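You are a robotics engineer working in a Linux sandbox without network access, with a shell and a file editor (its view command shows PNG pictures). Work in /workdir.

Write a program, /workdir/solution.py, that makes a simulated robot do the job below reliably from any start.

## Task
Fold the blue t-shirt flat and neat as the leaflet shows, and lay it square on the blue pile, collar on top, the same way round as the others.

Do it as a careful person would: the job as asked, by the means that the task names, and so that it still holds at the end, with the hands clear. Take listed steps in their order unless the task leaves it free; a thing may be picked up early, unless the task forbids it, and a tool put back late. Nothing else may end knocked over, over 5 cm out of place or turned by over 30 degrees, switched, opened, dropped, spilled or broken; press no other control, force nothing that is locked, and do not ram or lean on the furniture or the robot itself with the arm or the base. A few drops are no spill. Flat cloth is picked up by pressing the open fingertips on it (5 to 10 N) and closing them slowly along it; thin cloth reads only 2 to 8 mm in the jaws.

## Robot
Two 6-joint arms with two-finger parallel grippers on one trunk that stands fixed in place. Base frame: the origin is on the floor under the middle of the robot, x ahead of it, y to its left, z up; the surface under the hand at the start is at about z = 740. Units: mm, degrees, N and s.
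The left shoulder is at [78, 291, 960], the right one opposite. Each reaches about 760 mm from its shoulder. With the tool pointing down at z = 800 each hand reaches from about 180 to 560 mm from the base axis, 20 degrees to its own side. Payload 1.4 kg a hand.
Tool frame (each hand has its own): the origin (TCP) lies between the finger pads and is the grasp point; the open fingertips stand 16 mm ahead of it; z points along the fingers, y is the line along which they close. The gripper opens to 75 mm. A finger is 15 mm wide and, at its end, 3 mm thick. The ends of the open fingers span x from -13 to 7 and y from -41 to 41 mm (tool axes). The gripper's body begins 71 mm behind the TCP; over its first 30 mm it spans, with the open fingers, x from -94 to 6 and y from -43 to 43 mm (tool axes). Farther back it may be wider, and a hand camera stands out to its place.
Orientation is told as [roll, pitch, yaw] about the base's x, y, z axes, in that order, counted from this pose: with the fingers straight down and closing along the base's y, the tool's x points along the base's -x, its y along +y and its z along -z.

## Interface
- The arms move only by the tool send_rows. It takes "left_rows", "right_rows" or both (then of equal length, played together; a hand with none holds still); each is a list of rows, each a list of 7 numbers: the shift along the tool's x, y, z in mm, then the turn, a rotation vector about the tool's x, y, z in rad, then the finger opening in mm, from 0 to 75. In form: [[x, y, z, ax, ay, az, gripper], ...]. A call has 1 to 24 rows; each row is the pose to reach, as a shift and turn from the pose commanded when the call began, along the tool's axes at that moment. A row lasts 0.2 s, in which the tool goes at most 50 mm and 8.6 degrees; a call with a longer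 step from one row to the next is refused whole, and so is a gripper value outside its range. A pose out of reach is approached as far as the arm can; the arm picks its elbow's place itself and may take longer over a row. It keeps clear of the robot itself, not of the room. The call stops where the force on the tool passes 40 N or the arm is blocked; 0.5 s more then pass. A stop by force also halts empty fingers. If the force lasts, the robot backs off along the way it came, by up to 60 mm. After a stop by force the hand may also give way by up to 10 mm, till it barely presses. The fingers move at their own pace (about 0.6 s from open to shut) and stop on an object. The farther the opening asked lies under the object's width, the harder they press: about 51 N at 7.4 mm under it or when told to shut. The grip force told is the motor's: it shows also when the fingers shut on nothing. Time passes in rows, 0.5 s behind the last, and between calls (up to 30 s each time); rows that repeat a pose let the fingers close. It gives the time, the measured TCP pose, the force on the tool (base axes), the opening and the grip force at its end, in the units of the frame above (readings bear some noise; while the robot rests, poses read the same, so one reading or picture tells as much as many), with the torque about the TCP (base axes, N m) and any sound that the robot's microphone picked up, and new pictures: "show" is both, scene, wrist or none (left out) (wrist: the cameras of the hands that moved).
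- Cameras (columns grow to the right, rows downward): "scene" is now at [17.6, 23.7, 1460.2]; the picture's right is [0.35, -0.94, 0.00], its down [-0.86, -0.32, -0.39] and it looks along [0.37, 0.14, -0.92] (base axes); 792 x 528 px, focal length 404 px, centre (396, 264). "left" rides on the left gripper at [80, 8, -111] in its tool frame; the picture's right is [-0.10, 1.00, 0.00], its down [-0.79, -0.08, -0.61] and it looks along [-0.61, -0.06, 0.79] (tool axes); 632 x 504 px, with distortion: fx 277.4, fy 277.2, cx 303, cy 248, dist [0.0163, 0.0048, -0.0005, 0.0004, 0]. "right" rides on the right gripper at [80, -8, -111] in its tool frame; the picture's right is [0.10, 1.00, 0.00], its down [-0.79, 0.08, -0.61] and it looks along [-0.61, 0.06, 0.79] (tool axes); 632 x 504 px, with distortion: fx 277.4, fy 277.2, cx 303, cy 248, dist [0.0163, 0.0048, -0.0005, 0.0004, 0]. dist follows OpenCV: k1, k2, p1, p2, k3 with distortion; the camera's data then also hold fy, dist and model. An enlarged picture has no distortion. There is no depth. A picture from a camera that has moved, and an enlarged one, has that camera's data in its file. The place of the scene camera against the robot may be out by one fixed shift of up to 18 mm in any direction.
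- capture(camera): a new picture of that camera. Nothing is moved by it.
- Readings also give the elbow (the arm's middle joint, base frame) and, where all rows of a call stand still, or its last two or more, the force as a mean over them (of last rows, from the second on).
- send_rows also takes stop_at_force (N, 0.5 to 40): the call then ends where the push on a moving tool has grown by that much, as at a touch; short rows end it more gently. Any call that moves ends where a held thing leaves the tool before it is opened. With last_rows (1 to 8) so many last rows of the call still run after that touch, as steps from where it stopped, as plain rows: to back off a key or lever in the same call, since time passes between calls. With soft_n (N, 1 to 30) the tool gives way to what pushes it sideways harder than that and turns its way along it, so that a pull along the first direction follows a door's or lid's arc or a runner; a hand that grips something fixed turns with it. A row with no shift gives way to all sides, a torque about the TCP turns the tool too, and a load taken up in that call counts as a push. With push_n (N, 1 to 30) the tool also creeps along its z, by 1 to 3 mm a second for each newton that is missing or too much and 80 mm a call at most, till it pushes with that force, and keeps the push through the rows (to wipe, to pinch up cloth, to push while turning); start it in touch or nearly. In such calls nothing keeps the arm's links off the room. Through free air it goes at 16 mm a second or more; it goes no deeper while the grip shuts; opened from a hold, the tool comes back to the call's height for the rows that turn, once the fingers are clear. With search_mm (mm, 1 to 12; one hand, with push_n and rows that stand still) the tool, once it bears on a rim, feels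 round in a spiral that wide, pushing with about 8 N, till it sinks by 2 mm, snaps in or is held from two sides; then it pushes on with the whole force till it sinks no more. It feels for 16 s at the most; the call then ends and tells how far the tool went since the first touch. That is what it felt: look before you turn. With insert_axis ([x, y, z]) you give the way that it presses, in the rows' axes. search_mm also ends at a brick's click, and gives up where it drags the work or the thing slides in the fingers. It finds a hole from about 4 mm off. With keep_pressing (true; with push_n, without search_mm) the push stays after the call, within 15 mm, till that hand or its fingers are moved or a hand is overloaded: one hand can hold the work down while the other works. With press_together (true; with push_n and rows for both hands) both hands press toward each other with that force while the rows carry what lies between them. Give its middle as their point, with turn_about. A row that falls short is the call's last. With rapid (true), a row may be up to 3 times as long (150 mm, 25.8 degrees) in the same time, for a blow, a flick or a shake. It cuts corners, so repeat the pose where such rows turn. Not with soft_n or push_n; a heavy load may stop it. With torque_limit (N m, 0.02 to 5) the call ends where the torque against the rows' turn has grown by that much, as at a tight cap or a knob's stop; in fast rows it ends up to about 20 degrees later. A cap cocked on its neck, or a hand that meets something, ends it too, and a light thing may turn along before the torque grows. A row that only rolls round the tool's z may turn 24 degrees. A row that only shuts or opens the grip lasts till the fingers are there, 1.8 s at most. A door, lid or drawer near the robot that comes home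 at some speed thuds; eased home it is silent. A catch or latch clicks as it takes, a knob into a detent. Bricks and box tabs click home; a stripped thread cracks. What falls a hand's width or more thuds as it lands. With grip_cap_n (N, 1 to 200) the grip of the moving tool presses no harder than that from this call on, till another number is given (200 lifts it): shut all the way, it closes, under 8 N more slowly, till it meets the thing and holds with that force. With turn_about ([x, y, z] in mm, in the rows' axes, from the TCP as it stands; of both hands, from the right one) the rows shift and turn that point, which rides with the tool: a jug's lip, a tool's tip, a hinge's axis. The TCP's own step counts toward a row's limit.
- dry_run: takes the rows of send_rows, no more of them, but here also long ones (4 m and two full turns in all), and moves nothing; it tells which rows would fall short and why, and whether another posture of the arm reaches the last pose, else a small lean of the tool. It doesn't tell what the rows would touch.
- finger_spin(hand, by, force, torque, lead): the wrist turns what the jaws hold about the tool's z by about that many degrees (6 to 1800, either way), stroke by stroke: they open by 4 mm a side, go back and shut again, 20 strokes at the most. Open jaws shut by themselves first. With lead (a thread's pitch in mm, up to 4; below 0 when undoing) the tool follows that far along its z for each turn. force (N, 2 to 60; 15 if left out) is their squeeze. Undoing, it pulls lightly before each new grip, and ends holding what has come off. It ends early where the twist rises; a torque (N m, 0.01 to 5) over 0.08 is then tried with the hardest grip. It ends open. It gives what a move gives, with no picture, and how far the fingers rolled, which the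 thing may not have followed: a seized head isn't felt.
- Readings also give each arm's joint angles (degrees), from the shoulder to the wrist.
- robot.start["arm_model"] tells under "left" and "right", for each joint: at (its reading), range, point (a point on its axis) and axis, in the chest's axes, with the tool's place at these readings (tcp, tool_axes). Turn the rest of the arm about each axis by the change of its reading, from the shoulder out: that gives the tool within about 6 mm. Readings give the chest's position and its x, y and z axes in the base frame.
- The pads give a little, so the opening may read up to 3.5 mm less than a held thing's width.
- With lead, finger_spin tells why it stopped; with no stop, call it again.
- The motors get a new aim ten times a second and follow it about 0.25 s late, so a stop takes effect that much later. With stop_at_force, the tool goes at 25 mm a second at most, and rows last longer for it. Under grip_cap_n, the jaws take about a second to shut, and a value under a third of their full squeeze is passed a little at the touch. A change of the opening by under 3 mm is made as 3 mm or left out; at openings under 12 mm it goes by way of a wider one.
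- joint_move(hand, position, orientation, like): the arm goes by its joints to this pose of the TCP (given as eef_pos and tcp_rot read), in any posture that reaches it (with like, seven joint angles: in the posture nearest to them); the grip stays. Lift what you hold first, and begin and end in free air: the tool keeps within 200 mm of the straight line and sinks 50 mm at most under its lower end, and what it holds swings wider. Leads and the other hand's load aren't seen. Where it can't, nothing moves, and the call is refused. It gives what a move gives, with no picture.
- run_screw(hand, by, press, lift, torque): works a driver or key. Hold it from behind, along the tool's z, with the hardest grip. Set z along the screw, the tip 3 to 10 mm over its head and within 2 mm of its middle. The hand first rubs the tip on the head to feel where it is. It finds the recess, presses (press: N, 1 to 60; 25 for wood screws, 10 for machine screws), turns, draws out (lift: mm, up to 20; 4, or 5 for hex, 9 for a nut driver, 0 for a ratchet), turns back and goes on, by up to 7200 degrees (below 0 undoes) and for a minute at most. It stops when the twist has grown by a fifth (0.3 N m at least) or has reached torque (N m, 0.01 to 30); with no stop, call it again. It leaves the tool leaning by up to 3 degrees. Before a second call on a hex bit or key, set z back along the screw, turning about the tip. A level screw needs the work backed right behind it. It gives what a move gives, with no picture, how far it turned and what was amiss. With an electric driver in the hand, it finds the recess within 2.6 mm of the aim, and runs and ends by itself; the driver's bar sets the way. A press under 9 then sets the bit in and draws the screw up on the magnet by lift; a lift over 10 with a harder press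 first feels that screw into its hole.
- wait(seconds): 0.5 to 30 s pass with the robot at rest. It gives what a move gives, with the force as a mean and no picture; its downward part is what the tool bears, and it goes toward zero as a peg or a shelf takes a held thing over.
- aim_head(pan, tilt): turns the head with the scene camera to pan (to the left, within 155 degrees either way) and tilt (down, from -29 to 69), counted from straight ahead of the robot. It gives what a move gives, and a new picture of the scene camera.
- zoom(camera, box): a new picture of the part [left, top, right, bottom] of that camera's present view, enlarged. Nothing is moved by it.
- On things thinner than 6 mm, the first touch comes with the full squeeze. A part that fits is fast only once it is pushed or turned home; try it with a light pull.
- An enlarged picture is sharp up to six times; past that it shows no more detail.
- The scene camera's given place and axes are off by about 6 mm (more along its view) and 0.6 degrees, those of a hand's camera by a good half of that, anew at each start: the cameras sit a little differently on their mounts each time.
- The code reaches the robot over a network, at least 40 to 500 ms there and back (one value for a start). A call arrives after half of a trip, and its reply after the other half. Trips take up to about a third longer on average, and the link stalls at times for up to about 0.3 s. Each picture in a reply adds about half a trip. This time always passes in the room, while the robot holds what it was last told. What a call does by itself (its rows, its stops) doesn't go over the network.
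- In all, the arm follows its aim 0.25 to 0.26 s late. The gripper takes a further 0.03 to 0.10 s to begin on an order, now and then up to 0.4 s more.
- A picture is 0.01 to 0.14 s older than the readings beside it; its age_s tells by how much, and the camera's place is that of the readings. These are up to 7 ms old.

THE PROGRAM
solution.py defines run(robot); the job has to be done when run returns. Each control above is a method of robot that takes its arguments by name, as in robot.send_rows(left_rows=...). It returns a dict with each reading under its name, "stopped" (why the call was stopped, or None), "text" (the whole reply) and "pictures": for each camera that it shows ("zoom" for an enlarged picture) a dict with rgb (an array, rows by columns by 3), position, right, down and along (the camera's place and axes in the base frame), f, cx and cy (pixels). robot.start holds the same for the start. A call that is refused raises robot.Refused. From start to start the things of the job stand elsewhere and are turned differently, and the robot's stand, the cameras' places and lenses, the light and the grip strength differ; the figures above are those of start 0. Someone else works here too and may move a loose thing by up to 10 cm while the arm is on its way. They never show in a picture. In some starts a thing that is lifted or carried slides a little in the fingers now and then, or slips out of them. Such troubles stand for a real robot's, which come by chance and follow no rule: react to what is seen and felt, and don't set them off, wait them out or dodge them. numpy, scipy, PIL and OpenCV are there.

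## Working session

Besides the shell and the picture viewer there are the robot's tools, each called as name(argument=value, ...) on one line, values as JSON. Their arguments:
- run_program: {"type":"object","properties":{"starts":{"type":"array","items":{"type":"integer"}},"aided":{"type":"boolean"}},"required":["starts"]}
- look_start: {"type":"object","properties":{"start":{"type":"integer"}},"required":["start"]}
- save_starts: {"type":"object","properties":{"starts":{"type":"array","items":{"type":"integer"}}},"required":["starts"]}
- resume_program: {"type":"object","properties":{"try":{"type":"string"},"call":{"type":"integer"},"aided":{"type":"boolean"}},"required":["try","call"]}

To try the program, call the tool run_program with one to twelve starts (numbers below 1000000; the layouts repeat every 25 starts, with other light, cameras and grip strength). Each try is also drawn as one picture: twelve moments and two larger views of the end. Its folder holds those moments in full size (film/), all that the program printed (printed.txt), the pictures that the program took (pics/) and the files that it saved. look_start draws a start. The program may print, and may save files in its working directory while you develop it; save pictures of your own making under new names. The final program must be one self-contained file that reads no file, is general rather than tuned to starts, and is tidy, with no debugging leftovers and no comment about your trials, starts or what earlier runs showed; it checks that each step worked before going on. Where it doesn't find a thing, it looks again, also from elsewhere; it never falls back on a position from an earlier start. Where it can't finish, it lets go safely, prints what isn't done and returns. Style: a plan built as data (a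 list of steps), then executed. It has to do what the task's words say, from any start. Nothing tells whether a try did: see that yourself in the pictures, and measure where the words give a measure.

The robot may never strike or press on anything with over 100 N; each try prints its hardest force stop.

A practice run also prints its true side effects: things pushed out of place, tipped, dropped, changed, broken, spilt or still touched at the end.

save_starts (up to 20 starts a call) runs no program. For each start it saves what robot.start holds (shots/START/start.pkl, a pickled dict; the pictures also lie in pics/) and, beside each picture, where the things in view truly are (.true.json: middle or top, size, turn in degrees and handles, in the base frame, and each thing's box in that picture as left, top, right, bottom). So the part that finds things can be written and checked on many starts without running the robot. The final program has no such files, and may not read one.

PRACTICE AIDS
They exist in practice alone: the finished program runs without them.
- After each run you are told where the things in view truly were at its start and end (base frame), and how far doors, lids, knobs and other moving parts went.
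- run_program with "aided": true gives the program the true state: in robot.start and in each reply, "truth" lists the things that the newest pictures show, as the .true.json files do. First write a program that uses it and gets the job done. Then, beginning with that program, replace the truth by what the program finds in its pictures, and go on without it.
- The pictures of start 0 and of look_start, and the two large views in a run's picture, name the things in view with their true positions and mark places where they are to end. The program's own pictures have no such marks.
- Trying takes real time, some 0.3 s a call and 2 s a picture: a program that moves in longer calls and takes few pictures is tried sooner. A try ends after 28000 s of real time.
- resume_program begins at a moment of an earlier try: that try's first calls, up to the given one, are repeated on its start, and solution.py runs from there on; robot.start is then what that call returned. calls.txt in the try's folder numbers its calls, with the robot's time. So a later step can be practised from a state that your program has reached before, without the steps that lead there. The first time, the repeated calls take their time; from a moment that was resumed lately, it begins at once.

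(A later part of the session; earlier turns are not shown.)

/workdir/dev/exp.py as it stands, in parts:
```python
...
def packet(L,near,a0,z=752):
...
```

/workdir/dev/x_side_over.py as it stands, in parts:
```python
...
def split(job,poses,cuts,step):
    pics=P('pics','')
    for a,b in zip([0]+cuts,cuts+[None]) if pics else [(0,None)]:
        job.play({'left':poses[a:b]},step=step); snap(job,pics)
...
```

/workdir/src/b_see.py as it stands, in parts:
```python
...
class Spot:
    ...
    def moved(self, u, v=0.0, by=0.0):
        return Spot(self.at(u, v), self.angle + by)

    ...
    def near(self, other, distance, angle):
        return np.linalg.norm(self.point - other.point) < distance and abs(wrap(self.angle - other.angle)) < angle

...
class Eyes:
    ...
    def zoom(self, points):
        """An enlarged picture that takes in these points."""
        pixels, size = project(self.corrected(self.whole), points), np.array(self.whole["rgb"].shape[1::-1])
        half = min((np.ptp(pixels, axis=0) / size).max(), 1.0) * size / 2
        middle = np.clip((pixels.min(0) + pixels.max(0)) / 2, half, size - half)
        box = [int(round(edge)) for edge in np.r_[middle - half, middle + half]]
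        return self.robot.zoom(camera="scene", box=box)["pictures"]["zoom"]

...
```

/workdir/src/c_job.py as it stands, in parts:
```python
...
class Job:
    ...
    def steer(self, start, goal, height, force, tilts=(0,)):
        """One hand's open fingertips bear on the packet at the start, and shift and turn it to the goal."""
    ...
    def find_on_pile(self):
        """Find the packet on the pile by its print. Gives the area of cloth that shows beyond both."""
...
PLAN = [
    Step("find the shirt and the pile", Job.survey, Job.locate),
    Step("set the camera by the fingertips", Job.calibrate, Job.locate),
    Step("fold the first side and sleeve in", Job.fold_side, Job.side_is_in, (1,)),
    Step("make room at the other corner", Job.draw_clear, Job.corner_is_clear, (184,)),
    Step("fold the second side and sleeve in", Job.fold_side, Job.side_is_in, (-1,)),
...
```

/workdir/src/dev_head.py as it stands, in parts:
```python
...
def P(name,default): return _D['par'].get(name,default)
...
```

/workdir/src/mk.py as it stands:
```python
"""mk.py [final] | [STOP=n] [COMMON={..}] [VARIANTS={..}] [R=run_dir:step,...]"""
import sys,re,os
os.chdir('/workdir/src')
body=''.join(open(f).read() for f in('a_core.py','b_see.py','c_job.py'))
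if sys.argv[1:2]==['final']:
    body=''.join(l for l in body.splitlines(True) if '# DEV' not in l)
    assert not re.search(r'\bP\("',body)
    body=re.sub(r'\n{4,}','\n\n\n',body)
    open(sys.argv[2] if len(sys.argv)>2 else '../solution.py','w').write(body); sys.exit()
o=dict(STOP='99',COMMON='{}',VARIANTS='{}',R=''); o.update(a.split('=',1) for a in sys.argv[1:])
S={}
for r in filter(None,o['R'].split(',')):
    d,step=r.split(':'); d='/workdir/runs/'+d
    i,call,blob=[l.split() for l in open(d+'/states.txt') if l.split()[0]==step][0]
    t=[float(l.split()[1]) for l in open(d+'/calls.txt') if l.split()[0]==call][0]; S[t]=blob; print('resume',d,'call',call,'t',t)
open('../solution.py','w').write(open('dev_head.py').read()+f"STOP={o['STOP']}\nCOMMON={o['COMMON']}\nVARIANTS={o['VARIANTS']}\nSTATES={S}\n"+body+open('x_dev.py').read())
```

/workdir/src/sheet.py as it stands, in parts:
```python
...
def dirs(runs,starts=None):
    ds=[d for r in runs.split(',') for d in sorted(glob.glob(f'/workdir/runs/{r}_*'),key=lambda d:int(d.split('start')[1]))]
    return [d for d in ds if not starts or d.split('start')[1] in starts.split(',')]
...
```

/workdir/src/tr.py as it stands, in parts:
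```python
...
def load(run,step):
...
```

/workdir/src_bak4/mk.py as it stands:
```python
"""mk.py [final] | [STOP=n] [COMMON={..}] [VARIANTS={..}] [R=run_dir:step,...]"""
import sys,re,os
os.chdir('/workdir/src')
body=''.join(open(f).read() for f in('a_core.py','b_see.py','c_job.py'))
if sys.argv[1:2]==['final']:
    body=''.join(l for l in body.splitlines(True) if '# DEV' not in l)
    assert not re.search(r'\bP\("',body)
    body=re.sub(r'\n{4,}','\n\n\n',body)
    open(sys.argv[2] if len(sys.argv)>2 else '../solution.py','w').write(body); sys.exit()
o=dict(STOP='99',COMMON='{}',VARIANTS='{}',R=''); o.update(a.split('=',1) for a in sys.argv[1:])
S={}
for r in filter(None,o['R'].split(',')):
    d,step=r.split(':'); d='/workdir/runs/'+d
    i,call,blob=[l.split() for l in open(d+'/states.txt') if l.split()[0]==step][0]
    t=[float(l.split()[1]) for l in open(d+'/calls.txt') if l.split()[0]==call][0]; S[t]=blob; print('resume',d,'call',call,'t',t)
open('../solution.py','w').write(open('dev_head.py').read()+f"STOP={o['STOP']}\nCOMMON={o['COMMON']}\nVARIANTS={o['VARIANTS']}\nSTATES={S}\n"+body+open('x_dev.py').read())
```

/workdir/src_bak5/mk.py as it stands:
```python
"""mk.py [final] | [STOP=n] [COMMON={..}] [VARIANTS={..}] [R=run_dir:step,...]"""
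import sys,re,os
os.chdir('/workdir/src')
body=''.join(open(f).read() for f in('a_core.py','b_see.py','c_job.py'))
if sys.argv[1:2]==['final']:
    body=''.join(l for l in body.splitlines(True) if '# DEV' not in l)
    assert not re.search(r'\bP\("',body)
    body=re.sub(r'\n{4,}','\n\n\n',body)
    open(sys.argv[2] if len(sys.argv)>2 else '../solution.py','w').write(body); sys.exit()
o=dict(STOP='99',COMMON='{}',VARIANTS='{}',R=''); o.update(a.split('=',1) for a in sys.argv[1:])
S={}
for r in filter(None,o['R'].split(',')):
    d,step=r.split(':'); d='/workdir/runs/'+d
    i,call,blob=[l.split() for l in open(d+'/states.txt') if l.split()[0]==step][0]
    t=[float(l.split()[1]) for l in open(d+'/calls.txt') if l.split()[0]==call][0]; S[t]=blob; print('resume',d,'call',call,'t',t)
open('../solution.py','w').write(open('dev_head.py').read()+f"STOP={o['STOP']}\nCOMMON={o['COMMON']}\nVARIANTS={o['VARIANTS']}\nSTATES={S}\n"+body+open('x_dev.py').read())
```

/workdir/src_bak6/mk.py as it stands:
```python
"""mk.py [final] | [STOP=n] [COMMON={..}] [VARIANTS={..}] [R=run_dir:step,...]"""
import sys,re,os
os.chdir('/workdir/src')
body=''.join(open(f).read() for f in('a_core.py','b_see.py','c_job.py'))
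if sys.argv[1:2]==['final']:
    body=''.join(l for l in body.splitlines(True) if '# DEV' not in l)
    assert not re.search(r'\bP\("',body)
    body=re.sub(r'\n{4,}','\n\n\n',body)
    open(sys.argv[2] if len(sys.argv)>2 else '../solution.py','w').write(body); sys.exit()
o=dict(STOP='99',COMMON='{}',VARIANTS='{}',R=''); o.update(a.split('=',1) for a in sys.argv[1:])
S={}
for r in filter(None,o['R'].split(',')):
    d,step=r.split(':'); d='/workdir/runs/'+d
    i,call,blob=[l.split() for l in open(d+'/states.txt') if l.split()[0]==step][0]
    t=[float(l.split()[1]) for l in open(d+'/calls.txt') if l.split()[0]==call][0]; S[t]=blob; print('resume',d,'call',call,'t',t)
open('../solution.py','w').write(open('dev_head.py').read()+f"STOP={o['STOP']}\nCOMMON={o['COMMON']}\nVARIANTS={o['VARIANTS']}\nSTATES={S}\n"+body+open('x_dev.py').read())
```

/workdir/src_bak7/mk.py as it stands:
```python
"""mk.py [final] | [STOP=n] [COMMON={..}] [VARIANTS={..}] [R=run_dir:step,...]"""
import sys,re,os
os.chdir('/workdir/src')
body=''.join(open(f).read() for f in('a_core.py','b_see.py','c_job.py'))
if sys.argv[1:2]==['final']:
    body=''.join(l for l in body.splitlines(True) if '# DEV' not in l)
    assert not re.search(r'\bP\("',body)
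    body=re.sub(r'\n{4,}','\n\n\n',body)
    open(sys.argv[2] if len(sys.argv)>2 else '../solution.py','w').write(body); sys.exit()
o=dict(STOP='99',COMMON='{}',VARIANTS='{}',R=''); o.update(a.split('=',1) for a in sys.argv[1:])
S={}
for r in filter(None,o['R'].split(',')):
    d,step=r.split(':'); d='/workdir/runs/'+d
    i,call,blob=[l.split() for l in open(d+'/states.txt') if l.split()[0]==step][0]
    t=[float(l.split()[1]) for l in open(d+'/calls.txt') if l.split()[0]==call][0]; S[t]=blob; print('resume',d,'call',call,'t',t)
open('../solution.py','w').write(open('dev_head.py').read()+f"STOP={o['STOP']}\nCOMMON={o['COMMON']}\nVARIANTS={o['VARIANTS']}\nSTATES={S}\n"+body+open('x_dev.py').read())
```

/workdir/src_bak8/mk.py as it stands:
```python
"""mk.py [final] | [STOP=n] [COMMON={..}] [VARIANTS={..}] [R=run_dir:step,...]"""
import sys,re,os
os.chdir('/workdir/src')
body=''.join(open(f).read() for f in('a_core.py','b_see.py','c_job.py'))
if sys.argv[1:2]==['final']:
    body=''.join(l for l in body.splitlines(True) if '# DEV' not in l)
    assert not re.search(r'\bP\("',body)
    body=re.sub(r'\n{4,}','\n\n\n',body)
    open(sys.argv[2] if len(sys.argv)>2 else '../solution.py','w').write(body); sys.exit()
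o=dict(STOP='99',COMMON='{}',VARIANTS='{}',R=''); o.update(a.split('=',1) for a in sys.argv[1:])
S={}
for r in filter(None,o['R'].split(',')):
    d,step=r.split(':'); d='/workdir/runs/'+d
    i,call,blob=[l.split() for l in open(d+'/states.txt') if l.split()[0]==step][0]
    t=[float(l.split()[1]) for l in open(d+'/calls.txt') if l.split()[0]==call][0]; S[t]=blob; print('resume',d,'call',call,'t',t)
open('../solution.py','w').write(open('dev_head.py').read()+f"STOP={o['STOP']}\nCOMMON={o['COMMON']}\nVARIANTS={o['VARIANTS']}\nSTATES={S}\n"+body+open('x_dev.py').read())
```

run_program(starts=[263,264,265,266,267,268,269,270,271,272,273,274])

```text
start 263: the program ran to its end; ended at 295 s after 178 calls; force stops 0; side effects: none; picture: runs/059_start263/film.png
truly, at the start (base frame, mm): blue t-shirt middle [408.0, 23.0, 742.0], its own corners (two of the hem, then the upper outer ends) [[175.0, -142.0, 742.0], [178.0, 191.0, 742.0], [525.0, 274.0, 743.0], [521.0, -230.0, 743.0]], the middle of its top edge [611.0, 22.0, 742.0], 100% lying open; folded blue t-shirt middle [374.0, 436.0, 771.0], turned -101.0 degrees; folded blue t-shirt middle [383.0, 434.0, 750.0], turned -103.0 degrees
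truly, at the end (base frame, mm): blue t-shirt middle [372.0, 435.0, 795.0], its own corners (two of the hem, then the upper outer ends) [[463.0, 451.0, 786.0], [436.0, 352.0, 789.0], [428.0, 477.0, 796.0], [410.0, 381.0, 807.0]], the middle of its top edge [494.0, 419.0, 783.0], 28% lying open; red pillar candle middle [237.0, 620.0, 771.0], turned 90.0 degrees; candle socket middle [237.0, 705.0, 748.0], turned 90.0 degrees; folded blue t-shirt middle [383.0, 428.0, 771.0], turned -98.0 degrees; top frame middle [352.0, 660.0, 746.0], turned -90.0 degrees; folded blue t-shirt middle [392.0, 420.0, 750.0], turned -99.0 degrees; lantern base middle [357.0, 830.0, 752.0], turned -90.0 degrees
The shirt is folded and lies on the pile.

start 264: the program ran to its end; ended at 231 s after 141 calls; force stops 0; side effects: none; picture: runs/059_start264/film.png
truly, at the start (base frame, mm): blue t-shirt middle [528.0, 100.0, 742.0], its own corners (two of the hem, then the upper outer ends) [[297.0, -66.0, 742.0], [296.0, 267.0, 742.0], [643.0, 353.0, 743.0], [643.0, -152.0, 743.0]], the middle of its top edge [731.0, 100.0, 742.0], 100% lying open; folded blue t-shirt middle [423.0, 475.0, 771.0], turned -90.0 degrees; folded blue t-shirt middle [433.0, 477.0, 750.0], turned -93.0 degrees
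truly, at the end (base frame, mm): blue t-shirt middle [440.0, 473.0, 793.0], its own corners (two of the hem, then the upper outer ends) [[529.0, 547.0, 792.0], [533.0, 415.0, 786.0], [502.0, 509.0, 788.0], [486.0, 430.0, 798.0]], the middle of its top edge [557.0, 464.0, 781.0], 30% lying open; red pillar candle middle [337.0, 720.0, 771.0], turned 90.0 degrees; folded blue t-shirt middle [443.0, 467.0, 771.0], turned -89.0 degrees; folded blue t-shirt middle [453.0, 467.0, 750.0], turned -90.0 degrees; candle socket middle [337.0, 805.0, 748.0], turned 90.0 degrees
The shirt is folded and lies on the pile.

start 265: the program ran to its end; ended at 281 s after 172 calls; force stops 0; side effects: none; picture: runs/059_start265/film.png
truly, at the start (base frame, mm): blue t-shirt middle [456.0, -60.0, 742.0], its own corners (two of the hem, then the upper outer ends) [[221.0, -221.0, 742.0], [229.0, 112.0, 742.0], [575.0, 188.0, 742.0], [565.0, -315.0, 743.0]], the middle of its top edge [659.0, -65.0, 742.0], 100% lying open; folded blue t-shirt middle [470.0, 322.0, 771.0], turned -74.0 degrees; folded blue t-shirt middle [480.0, 334.0, 750.0], turned -76.0 degrees
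truly, at the end (base frame, mm): blue t-shirt middle [469.0, 323.0, 793.0], its own corners (two of the hem, then the upper outer ends) [[537.0, 394.0, 788.0], [590.0, 310.0, 791.0], [492.0, 370.0, 799.0], [531.0, 307.0, 787.0]], the middle of its top edge [586.0, 347.0, 783.0], 31% lying open; red pillar candle middle [287.0, 570.0, 771.0], turned 90.0 degrees; candle socket middle [287.0, 655.0, 748.0], turned 90.0 degrees; top frame middle [402.0, 610.0, 746.0], turned -90.0 degrees; lantern base middle [407.0, 780.0, 752.0], turned -90.0 degrees; folded blue t-shirt middle [476.0, 322.0, 771.0], turned -75.0 degrees
The shirt is folded and lies on the pile.

start 266: the program ran to its end; ended at 327 s after 168 calls; force stops 0; side effects: none; picture: runs/059_start266/film.png
truly, at the start (base frame, mm): blue t-shirt middle [428.0, 0.0, 742.0], its own corners (two of the hem, then the upper outer ends) [[197.0, -166.0, 742.0], [196.0, 167.0, 742.0], [543.0, 253.0, 743.0], [543.0, -252.0, 743.0]], the middle of its top edge [631.0, 0.0, 742.0], 100% lying open; folded blue t-shirt middle [400.0, 425.0, 771.0], turned -108.0 degrees; folded blue t-shirt middle [409.0, 427.0, 750.0], turned -111.0 degrees
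truly, at the end (base frame, mm): blue t-shirt middle [401.0, 425.0, 794.0], its own corners (two of the hem, then the upper outer ends) [[504.0, 487.0, 784.0], [466.0, 371.0, 795.0], [461.0, 461.0, 787.0], [441.0, 370.0, 804.0]], the middle of its top edge [521.0, 393.0, 783.0], 30% lying open; red pillar candle middle [237.0, 620.0, 771.0], turned 90.0 degrees; candle socket middle [237.0, 705.0, 748.0], turned 90.0 degrees; top frame middle [352.0, 660.0, 746.0], turned -90.0 degrees; folded blue t-shirt middle [413.0, 413.0, 771.0], turned -104.0 degrees; folded blue t-shirt middle [421.0, 407.0, 750.0], turned -104.0 degrees; lantern base middle [357.0, 830.0, 752.0], turned -90.0 degrees
The shirt is folded and lies on the pile.

start 267: the program ran to its end; ended at 271 s after 142 calls; force stops 0; side effects: none; picture: runs/059_start267/film.png
truly, at the start (base frame, mm): blue t-shirt middle [497.0, 55.0, 742.0], its own corners (two of the hem, then the upper outer ends) [[260.0, -103.0, 742.0], [272.0, 230.0, 742.0], [621.0, 303.0, 743.0], [603.0, -201.0, 743.0]], the middle of its top edge [700.0, 48.0, 742.0], 100% lying open; folded blue t-shirt middle [397.0, 413.0, 771.0], turned -96.0 degrees; folded blue t-shirt middle [407.0, 410.0, 750.0], turned -99.0 degrees
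truly, at the end (base frame, mm): blue t-shirt middle [391.0, 413.0, 793.0], its own corners (two of the hem, then the upper outer ends) [[492.0, 477.0, 788.0], [473.0, 377.0, 794.0], [464.0, 441.0, 791.0], [433.0, 381.0, 803.0]], the middle of its top edge [503.0, 411.0, 783.0], 29% lying open; red pillar candle middle [337.0, 670.0, 771.0], turned 90.0 degrees; folded blue t-shirt middle [401.0, 406.0, 771.0], turned -92.0 degrees; folded blue t-shirt middle [410.0, 403.0, 750.0], turned -94.0 degrees; candle socket middle [337.0, 755.0, 748.0], turned 90.0 degrees; top frame middle [452.0, 710.0, 746.0], turned -90.0 degrees
The shirt is folded and lies on the pile.

start 268: the program ran to its end; ended at 363 s after 215 calls; force stops 0; side effects: none; picture: runs/059_start268/film.png
truly, at the start (base frame, mm): blue t-shirt middle [431.0, 52.0, 742.0], its own corners (two of the hem, then the upper outer ends) [[204.0, -120.0, 742.0], [195.0, 213.0, 742.0], [539.0, 307.0, 743.0], [553.0, -197.0, 743.0]], the middle of its top edge [634.0, 57.0, 742.0], 100% lying open; folded blue t-shirt middle [376.0, 472.0, 771.0], turned -107.0 degrees; folded blue t-shirt middle [386.0, 474.0, 750.0], turned -110.0 degrees
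truly, at the end (base frame, mm): blue t-shirt middle [358.0, 458.0, 796.0], its own corners (two of the hem, then the upper outer ends) [[461.0, 496.0, 788.0], [441.0, 398.0, 783.0], [393.0, 506.0, 794.0], [378.0, 394.0, 804.0]], the middle of its top edge [475.0, 428.0, 783.0], 27% lying open; red pillar candle middle [287.0, 670.0, 771.0], turned 90.0 degrees; folded blue t-shirt middle [385.0, 455.0, 771.0], turned -98.0 degrees; folded blue t-shirt middle [395.0, 447.0, 750.0], turned -99.0 degrees; candle socket middle [287.0, 755.0, 748.0], turned 90.0 degrees; top frame middle [402.0, 710.0, 746.0], turned -90.0 degrees
The shirt is folded and lies on the pile.

start 269: the program ran to its end; ended at 344 s after 204 calls; force stops 0; side effects: none; picture: runs/059_start269/film.png
truly, at the start (base frame, mm): blue t-shirt middle [410.0, -55.0, 742.0], its own corners (two of the hem, then the upper outer ends) [[176.0, -218.0, 742.0], [181.0, 115.0, 742.0], [529.0, 195.0, 743.0], [521.0, -309.0, 743.0]], the middle of its top edge [613.0, -58.0, 742.0], 100% lying open; folded blue t-shirt middle [327.0, 365.0, 771.0], turned -113.0 degrees; folded blue t-shirt middle [336.0, 370.0, 750.0], turned -116.0 degrees
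truly, at the end (base frame, mm): blue t-shirt middle [338.0, 361.0, 793.0], its own corners (two of the hem, then the upper outer ends) [[440.0, 420.0, 785.0], [424.0, 279.0, 790.0], [405.0, 377.0, 796.0], [372.0, 311.0, 794.0]], the middle of its top edge [450.0, 333.0, 783.0], 30% lying open; red pillar candle middle [237.0, 570.0, 771.0], turned 90.0 degrees; candle socket middle [237.0, 655.0, 748.0], turned 90.0 degrees; top frame middle [352.0, 610.0, 746.0], turned -90.0 degrees; folded blue t-shirt middle [345.0, 359.0, 771.0], turned -103.0 degrees; folded blue t-shirt middle [355.0, 355.0, 750.0], turned -105.0 degrees; lantern base middle [357.0, 780.0, 752.0], turned -90.0 degrees; lantern roof middle [497.0, 610.0, 772.0], turned -90.0 degrees
The shirt is folded and lies on the pile.

start 270: the program ran to its end; ended at 285 s after 162 calls; force stops 0; side effects: none; picture: runs/059_start270/film.png
truly, at the start (base frame, mm): blue t-shirt middle [412.0, -56.0, 742.0], its own corners (two of the hem, then the upper outer ends) [[179.0, -221.0, 742.0], [182.0, 112.0, 742.0], [529.0, 195.0, 743.0], [525.0, -309.0, 743.0]], the middle of its top edge [615.0, -58.0, 742.0], 100% lying open; folded blue t-shirt middle [367.0, 316.0, 771.0], turned -78.0 degrees; folded blue t-shirt middle [378.0, 328.0, 750.0], turned -81.0 degrees
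truly, at the end (base frame, mm): blue t-shirt middle [350.0, 312.0, 794.0], its own corners (two of the hem, then the upper outer ends) [[419.0, 409.0, 783.0], [453.0, 290.0, 785.0], [380.0, 371.0, 807.0], [401.0, 285.0, 798.0]], the middle of its top edge [466.0, 335.0, 783.0], 29% lying open; red pillar candle middle [237.0, 570.0, 771.0], turned 90.0 degrees; candle socket middle [237.0, 655.0, 748.0], turned 90.0 degrees; top frame middle [352.0, 610.0, 746.0], turned -90.0 degrees; folded blue t-shirt middle [366.0, 314.0, 771.0], turned -74.0 degrees; folded blue t-shirt middle [377.0, 319.0, 750.0], turned -75.0 degrees; lantern base middle [357.0, 780.0, 752.0], turned -90.0 degrees; lantern roof middle [497.0, 610.0, 772.0], turned -90.0 degrees
The shirt is folded and lies on the pile.

start 271: the program ran to its end; ended at 410 s after 257 calls; force stops 1, the hardest at 45 N; side effects: none; picture: runs/059_start271/film.png
truly, at the start (base frame, mm): blue t-shirt middle [428.0, 0.0, 742.0], its own corners (two of the hem, then the upper outer ends) [[197.0, -167.0, 742.0], [197.0, 166.0, 742.0], [543.0, 252.0, 743.0], [543.0, -252.0, 743.0]], the middle of its top edge [631.0, 0.0, 742.0], 100% lying open; folded blue t-shirt middle [407.0, 397.0, 771.0], turned -100.0 degrees; folded blue t-shirt middle [416.0, 395.0, 750.0], turned -102.0 degrees; leaflet middle [718.0, 356.0, 873.0], turned -89.0 degrees
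truly, at the end (base frame, mm): blue t-shirt middle [398.0, 382.0, 793.0], its own corners (two of the hem, then the upper outer ends) [[503.0, 433.0, 790.0], [450.0, 304.0, 787.0], [457.0, 432.0, 804.0], [419.0, 303.0, 799.0]], the middle of its top edge [521.0, 349.0, 783.0], 29% lying open; red pillar candle middle [237.0, 620.0, 771.0], turned 90.0 degrees; candle socket middle [237.0, 705.0, 748.0], turned 90.0 degrees; top frame middle [352.0, 660.0, 746.0], turned -90.0 degrees; folded blue t-shirt middle [420.0, 379.0, 771.0], turned -100.0 degrees; folded blue t-shirt middle [428.0, 370.0, 750.0], turned -101.0 degrees; lantern base middle [357.0, 830.0, 752.0], turned -90.0 degrees
The shirt is folded and lies on the pile.

start 272: the program ran to its end; ended at 320 s after 212 calls; force stops 0; side effects: none; picture: runs/059_start272/film.png
truly, at the start (base frame, mm): blue t-shirt middle [478.0, 50.0, 742.0], its own corners (two of the hem, then the upper outer ends) [[247.0, -116.0, 742.0], [246.0, 217.0, 742.0], [593.0, 303.0, 743.0], [593.0, -202.0, 743.0]], the middle of its top edge [681.0, 50.0, 742.0], 100% lying open; folded blue t-shirt middle [466.0, 448.0, 771.0], turned -66.0 degrees; folded blue t-shirt middle [474.0, 455.0, 750.0], turned -68.0 degrees
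truly, at the end (base frame, mm): blue t-shirt middle [456.0, 433.0, 793.0], its own corners (two of the hem, then the upper outer ends) [[525.0, 517.0, 793.0], [577.0, 416.0, 788.0], [498.0, 489.0, 791.0], [504.0, 406.0, 795.0]], the middle of its top edge [560.0, 481.0, 783.0], 29% lying open; red pillar candle middle [287.0, 670.0, 771.0], turned 90.0 degrees; candle socket middle [287.0, 755.0, 748.0], turned 90.0 degrees; folded blue t-shirt middle [464.0, 439.0, 771.0], turned -69.0 degrees; top frame middle [402.0, 710.0, 746.0], turned -90.0 degrees; folded blue t-shirt middle [475.0, 437.0, 750.0], turned -71.0 degrees
The shirt is folded and lies on the pile.

start 273: the program ran to its end; ended at 385 s after 190 calls; force stops 0; side effects: none; picture: runs/059_start273/film.png
truly, at the start (base frame, mm): blue t-shirt middle [404.0, 54.0, 742.0], its own corners (two of the hem, then the upper outer ends) [[177.0, -118.0, 742.0], [168.0, 215.0, 742.0], [513.0, 309.0, 743.0], [525.0, -195.0, 743.0]], the middle of its top edge [607.0, 59.0, 742.0], 100% lying open; folded blue t-shirt middle [348.0, 474.0, 771.0], turned -80.0 degrees; folded blue t-shirt middle [359.0, 486.0, 750.0], turned -83.0 degrees
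truly, at the end (base frame, mm): blue t-shirt middle [348.0, 478.0, 796.0], its own corners (two of the hem, then the upper outer ends) [[414.0, 576.0, 777.0], [433.0, 426.0, 784.0], [432.0, 487.0, 789.0], [400.0, 447.0, 811.0]], the middle of its top edge [468.0, 494.0, 783.0], 30% lying open; red pillar candle middle [237.0, 670.0, 771.0], turned 90.0 degrees; folded blue t-shirt middle [360.0, 468.0, 771.0], turned -80.0 degrees; folded blue t-shirt middle [372.0, 475.0, 750.0], turned -81.0 degrees; candle socket middle [237.0, 755.0, 748.0], turned 90.0 degrees; top frame middle [352.0, 710.0, 746.0], turned -90.0 degrees
The shirt is folded and lies on the pile.

start 274: the program ran to its end; ended at 309 s after 186 calls; force stops 0; side effects: none; picture: runs/059_start274/film.png
truly, at the start (base frame, mm): blue t-shirt middle [453.0, 112.0, 742.0], its own corners (two of the hem, then the upper outer ends) [[216.0, -46.0, 742.0], [227.0, 286.0, 742.0], [577.0, 360.0, 743.0], [559.0, -144.0, 743.0]], the middle of its top edge [656.0, 105.0, 742.0], 100% lying open; folded blue t-shirt middle [407.0, 493.0, 771.0], turned -71.0 degrees; folded blue t-shirt middle [416.0, 503.0, 750.0], turned -74.0 degrees
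truly, at the end (base frame, mm): blue t-shirt middle [392.0, 487.0, 794.0], its own corners (two of the hem, then the upper outer ends) [[465.0, 552.0, 791.0], [502.0, 474.0, 788.0], [449.0, 533.0, 790.0], [436.0, 453.0, 795.0]], the middle of its top edge [493.0, 537.0, 783.0], 28% lying open; red pillar candle middle [287.0, 720.0, 771.0], turned 90.0 degrees; folded blue t-shirt middle [401.0, 486.0, 771.0], turned -71.0 degrees; folded blue t-shirt middle [411.0, 489.0, 750.0], turned -73.0 degrees; candle socket middle [287.0, 805.0, 748.0], turned 90.0 degrees; top frame middle [402.0, 760.0, 746.0], turned -90.0 degrees
The shirt is folded and lies on the pile.
```

```bash
cd /workdir/runs/059_start273; ls . pics | head -70 | tr '\n' ' '; cat printed.txt | cut -c1-300; cat pics/$(ls pics | grep zoom.json | tail -1) | cut -c1-600; cat /workdir/src/sheet.py
```

```text
.: calls.txt film film.png pics printed.txt solution.py  pics: 000_left.json 000_left.png 000_right.json 000_right.png 000_scene.json 000_scene.png 002_scene.json 002_scene.png 003_zoom.json 003_zoom.png 006_zoom.json 006_zoom.png 007_zoom.json 007_zoom.png 010_zoom.json 010_zoom.png 013_left.json 013_left.png 025_right.json 025_right.png 046_zoom.json 046_zoom.png 062_zoom.json 062_zoom.png 065_right.json 065_right.png 078_left.json 078_left.png 108_zoom.json 108_zoom.png 126_zoom.json 126_zoom.png 129_left.json 129_left.png 129_right.json 129_right.png 155_zoom.json 155_zoom.png 161_zoom.json 161_zoom.png 173_zoom.json 173_zoom.png 174_zoom.json 174_zoom.png 177_zoom.json 177_zoom.png 189_zoom.json 189_zoom.png 191_left.json 191_left.png 191_right.json 191_right.png 206_zoom.json 206_zoom.png 211_zoom.json 211_zoom.png 212_zoom.json 212_zoom.png 214_zoom.json 214_zoom.png 216_zoom.json The shirt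 is folded and lies on the pile.
{"position": [24.9, 14.9, 1463.7], "right": [0.2064, -0.9785, 0.0], "down": [-0.8791, -0.1854, -0.439], "along": [0.4296, 0.0906, -0.8985], "f": 951.0, "cx": 864.5, "cy": 289.9, "age_s": 0.05}
"""sheet.py RUN steps(comma; step index[:nth zoom]) x0 x1 y0 y1 scale cols z [starts]  -- top views of the zooms taken in those steps"""
import sys,glob,re,cv2,numpy as np
sys.path.insert(0,'/workdir/dev'); from rect import load,top
def zooms(d):
    out={}; step=None; fs=sorted(glob.glob(d+'/pics/*zoom.png')); i=0; err=np.zeros(3)
    for l in open(d+'/log.txt'):
        if l.startswith('STEP'):
            step=int(l.split()[1])
            if 'error [' in l: err=np.array(l.split('error [')[1].split(']')[0].split(),float)
        if l.startswith('zoom call'):
            if i<len(fs): out.setdefault(step,[]).append(fs[i])
            i+=1
    return out,err
def dirs(runs,starts=None):
    ds=[d for r in runs.split(',') for d in sorted(glob.glob(f'/workdir/runs/{r}_*'),key=lambda d:int(d.split('start')[1]))]
    return [d for d in ds if not starts or d.split('start')[1] in starts.split(',')]
if __name__=='__main__':
    x0,x1,y0,y1=map(int,sys.argv[3:7]); s=float(sys.argv[7]); cols=int(sys.argv[8]); z=float(sys.argv[9]); ims=[]
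    for d in dirs(sys.argv[1],sys.argv[10] if len(sys.argv)>10 else None):
        Z,err=zooms(d)
        for st in sys.argv[2].split(','):
            k,n=(list(map(int,st.split(':')))+[0])[:2]
            try: c=load(Z[k][n])
            except (KeyError,IndexError): continue
            c['position']=c['position']-err; im=top(c,z,x0,x1,y0,y1,s); im=(255*(im/255.)**.8).astype(np.uint8)
            cv2.putText(im,d.split('/')[-1].replace('_start','/')+':'+st,(30,30),0,.5,(255,255,0),2); ims.append(im)
    while len(ims)%cols: ims.append(ims[0]*0)
    cv2.imwrite('/workdir/pics/m.png',np.vstack([np.hstack(ims[i:i+cols]) for i in range(0,len(ims),cols)])[:,:,::-1])
```

```bash
cd /workdir/src; cat > uv.py <<'EOF'
"""uv.py RUN [starts] [scale]: landing view (from above) and end view of unaided tries"""
from sheet import *
import json
def centre(c,z=795):
    h,w=c['rgb'].shape[:2]; r=np.array(c['along'])+(w/2-c['cx'])/c['f']*np.array(c['right'])+(h/2-c['cy'])/c['f']*np.array(c['down']); p=np.array(c['position']); return p+r*(z-p[2])/r[2]
def mid(c,g):
    im=top(c,795,int(g[0])-220,int(g[0])+220,int(g[1])-220,int(g[1])+220,1,False).astype(float); m=(im[...,2]-im[...,0])/(im[...,2]+im[...,0]+25)>.06
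    i,j=np.nonzero(m); return (int(g[0]+220-np.median(i)),int(g[1]+220-np.median(j))) if len(i) else (int(g[0]),int(g[1]))
s=float(sys.argv[3]) if len(sys.argv)>3 else .95; ims=[]; H=160
for d in dirs(sys.argv[1],sys.argv[2] if len(sys.argv)>2 and sys.argv[2] else None):
    cs=[load(f) for f in sorted(glob.glob(d+'/pics/*zoom.png'))[-9:]]; near=[c for c in cs if centre(c)[1]<215][-2:]
    for n,c in (('landed',max(near[::-1],key=lambda c:c['f'])),('end',cs[-1])):
        x,y=mid(c,centre(c)); im=top(c,795,x-H,x+H,y-H,y+H,s,False); im=(255*(im/255.)**.8).astype(np.uint8)
        cv2.putText(im,d.split('start')[1]+' '+n,(3,14),0,.5,(255,0,0),2); ims.append(im)
cols=6 if len(ims)>4 else len(ims)
while len(ims)%cols: ims.append(ims[0]*0)
h=min(min(i.shape[:2]) for i in ims); ims=[i[:h,:h] for i in ims]
cv2.imwrite('/workdir/pics/m.png',np.vstack([np.hstack(ims[i:i+cols]) for i in range(0,len(ims),cols)])[:,:,::-1])
EOF
python3 uv.py 059; cat > rel.py <<'EOF'
import numpy as np,sys
# start, middle, hem1, hem2, neck, pile(x,y,turn)
for l in sys.stdin:
    k,*v=l.split(); v=np.array(v,float); p=v[-3:-1]; a=np.radians(v[-1]+90); M=np.array([[np.cos(a),np.sin(a)],[-np.sin(a),np.cos(a)]]); q=((v[:-3].reshape(-1,2)-p)@M.T).round().astype(int)
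    print(k,'middle',q[0],'hem corners',q[1],q[2],'neck',q[3])
EOF
python3 rel.py <<'EOF'
263 372 435 463 451 436 352 494 419 383 428 -98
264 440 473 529 547 533 415 557 464 443 467 -89
265 469 323 537 394 590 310 586 347 476 322 -75
266 401 425 504 487 466 371 521 393 413 413 -104
267 391 413 492 477 473 377 503 411 401 406 -92
268 358 458 461 496 441 398 475 428 385 455 -98
269 338 361 440 420 424 279 450 333 345 359 -103
270 350 312 419 409 453 290 466 335 366 314 -74
271 398 382 503 433 450 304 521 349 420 379 -100
272 456 433 525 517 577 416 560 481 464 439 -69
273 348 478 414 576 433 426 468 494 360 468 -80
274 392 487 465 552 502 474 493 537 401 486 -71
EOF
```

```text
263 middle [-12   5] hem corners [76 34] [ 63 -68] neck [111   7]
264 middle [-3  6] hem corners [87 78] [ 89 -54] neck [114  -5]
265 middle [-7  3] hem corners [78 54] [107 -41] neck [113  -4]
266 middle [-15   9] hem corners [70 94] [ 62 -28] neck [110   7]
267 middle [-10   7] hem corners [88 74] [ 73 -26] neck [102   9]
268 middle [-27  -1] hem corners [70 51] [ 63 -49] neck [ 93 -14]
269 middle [-7  0] hem corners [79 81] [ 95 -60] neck [108  -2]
270 middle [-16   2] hem corners [77 77] [ 77 -47] neck [102  -7]
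271 middle [-22  -1] hem corners [72 68] [ 43 -69] neck [105 -12]
272 middle [-10  -3] hem corners [85 51] [ 97 -62] neck [105   5]
273 middle [-10  12] hem corners [72 97] [ 65 -54] neck [111   7]
274 middle [-8  4] hem corners [82 42] [ 92 -44] neck [104  18]
```

View /workdir/pics/m.png

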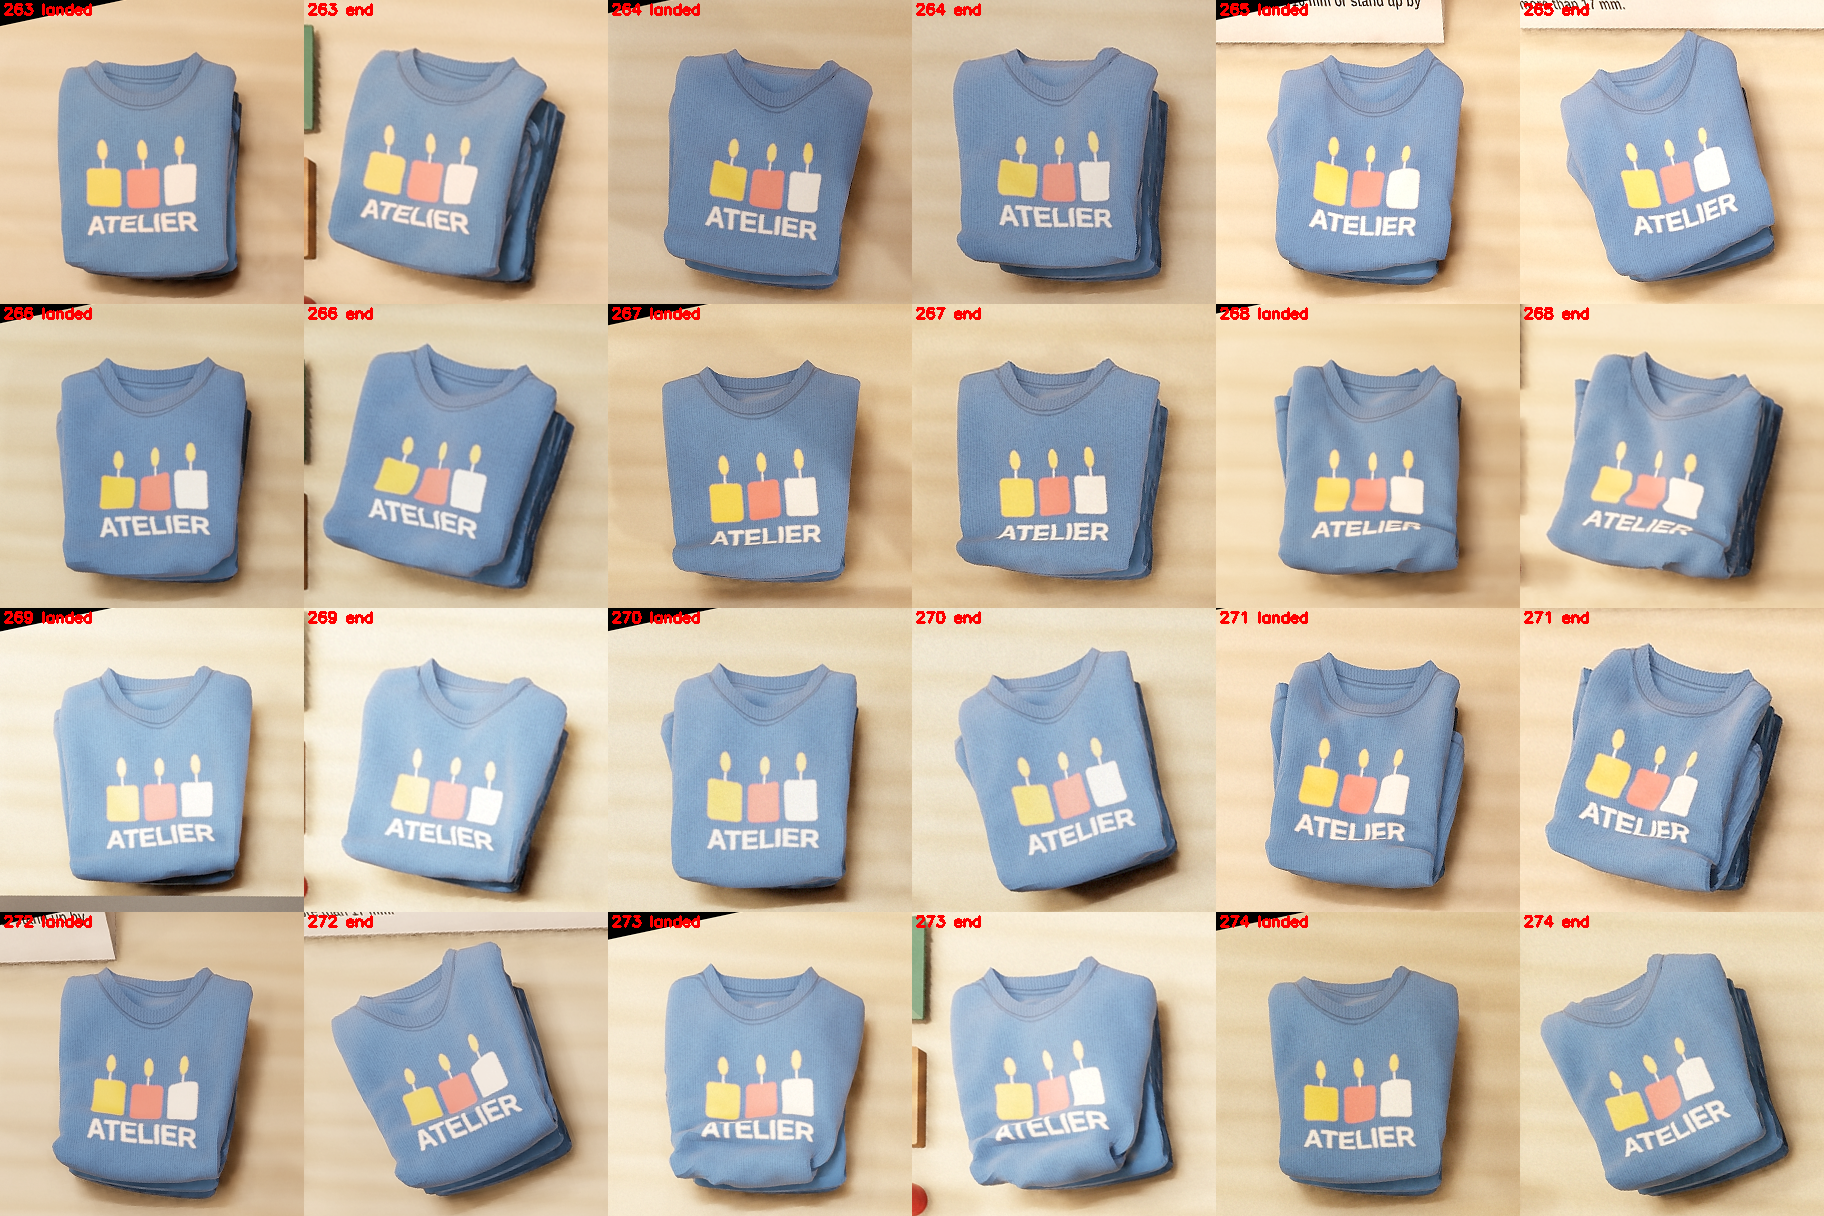

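```bash
cd /workdir/src; cat > seq.py <<'EOF'
"""seq.py RUN starts first scale: the zooms of unaided tries from the n-th last on"""
from sheet import *
exec(open('uv.py').read().split("s=float")[0].split("import json")[1])
rows=[]; H=150; s=float(sys.argv[4]); N=int(sys.argv[3])
for d in dirs(sys.argv[1],sys.argv[2]):
    ims=[]
    for f in sorted(glob.glob(d+'/pics/*zoom.png'))[-N:]:
        c=load(f); x,y=mid(c,centre(c,770)); im=top(c,790,x-H,x+H,y-H,y+H,s,False); im=(255*(im/255.)**.8).astype(np.uint8)
        cv2.putText(im,d.split('start')[1]+' '+f.split('/')[-1][:3]+f' {x},{y}',(3,14),0,.45,(255,0,0),1); ims.append(im[:int(2*H*s),:int(2*H*s)])
    rows+=[np.hstack(ims[:N//2]),np.hstack(ims[N//2:])]
cv2.imwrite('/workdir/pics/m.png',np.vstack(rows)[:,:,::-1])
EOF
python3 seq.py 059 268,271,273 14 0.75; for s in 268 271 273; do echo $s; awk '{printf "%s:%s%s ", $1,$2,($4=="zoom"?"Z":"")}' ../runs/059_start$s/calls.txt | grep -o "[0-9]*:[0-9.]*Z" | tr '\n' ' '; echo; done
```

```text
268
3:4.7Z 5:11.0Z 6:11.4Z 8:16.6Z 38:68.2Z 39:68.7Z 70:119.8Z 82:142.2Z 103:172.3Z 108:185.9Z 119:210.1Z 120:210.5Z 122:213.3Z 131:226.4Z 132:227.0Z 134:229.6Z 144:244.0Z 167:278.9Z 172:292.1Z 173:292.5Z 189:313.1Z 191:318.4Z 202:338.1Z 204:343.7Z 215:362.5Z 
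271
3:4.8Z 5:10.9Z 6:11.3Z 8:16.6Z 39:67.3Z 40:67.8Z 77:124.4Z 93:150.1Z 148:223.1Z 173:256.6Z 178:270.2Z 190:295.3Z 199:310.2Z 200:310.7Z 202:313.4Z 211:327.5Z 226:353.8Z 231:367.1Z 232:367.5Z 246:386.3Z 248:391.8Z 257:409.4Z 
273
3:5.8Z 5:13.0Z 6:13.8Z 8:19.8Z 35:75.5Z 47:99.2Z 84:166.8Z 100:197.0Z 125:238.3Z 130:254.1Z 141:281.5Z 142:282.4Z 144:285.7Z 155:306.3Z 170:337.5Z 175:352.6Z 176:353.4Z 177:354.3Z 179:360.6Z 190:384.3Z 
```

View /workdir/pics/m.png

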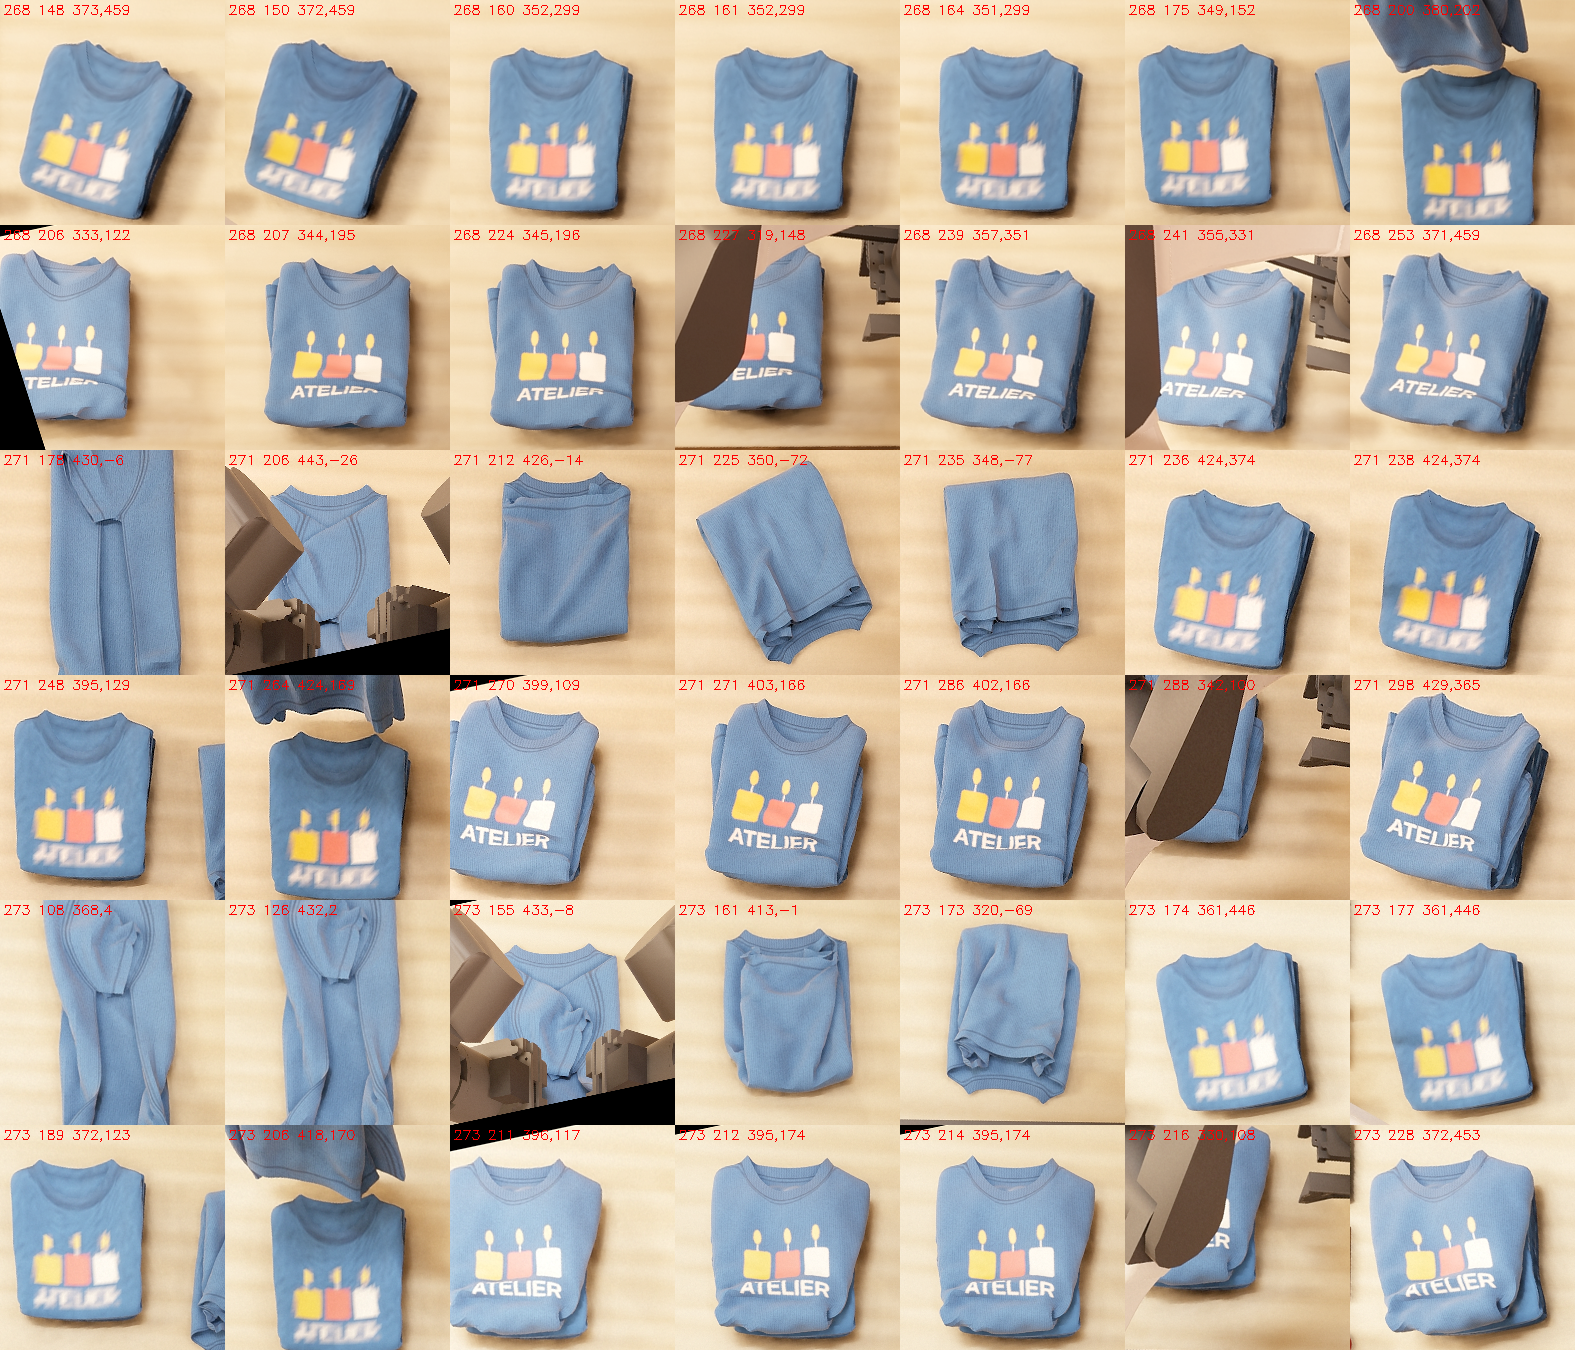

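```bash
cd /workdir/src; cat > x_dev.py <<'EOF'

def _sq(self):
    self.find_on_pile()
    for u,way,force in P("TR",[]):
        start=self.packet.moved(u-self.length/2)
        self.steer(start,start.moved(-way),self.top+4,force,(0,15,30))
        self.find_on_pile()
PLAN[10]=PLAN[10]._replace(act=_sq,check=lambda s:True)
EOF
python3 mk.py STOP=10 'COMMON={"TR":[(32,28,5),(32,28,8)]}' R=047_start217:10
```

```text
resume /workdir/runs/047_start217 call 130 t 225.6
```

resume_program(try="047_start217", call=130, aided=true)

```text
start 217: the program ran to its end; ended at 276 s after 48 calls; force stops 0; side effects: class pile was pushed out of place; picture: runs/060_start217/film.png
truly, at the start (base frame, mm): blue t-shirt middle [497.0, 55.0, 742.0], its own corners (two of the hem, then the upper outer ends) [[260.0, -103.0, 742.0], [272.0, 230.0, 742.0], [621.0, 303.0, 743.0], [603.0, -202.0, 743.0]], the middle of its top edge [700.0, 47.0, 742.0], 100% lying open; folded blue t-shirt middle [397.0, 413.0, 771.0], turned -96.0 degrees; folded blue t-shirt middle [407.0, 410.0, 750.0], turned -99.0 degrees
truly, at the end (base frame, mm): blue t-shirt middle [354.0, 183.0, 792.0], its own corners (two of the hem, then the upper outer ends) [[439.0, 260.0, 790.0], [477.0, 151.0, 788.0], [403.0, 237.0, 791.0], [374.0, 134.0, 795.0]], the middle of its top edge [463.0, 202.0, 783.0], 27% lying open; red pillar candle middle [337.0, 670.0, 771.0], turned 90.0 degrees; candle socket middle [337.0, 755.0, 748.0], turned 90.0 degrees; top frame middle [452.0, 710.0, 746.0], turned -90.0 degrees
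The shirt is folded and lies on the pile.
```

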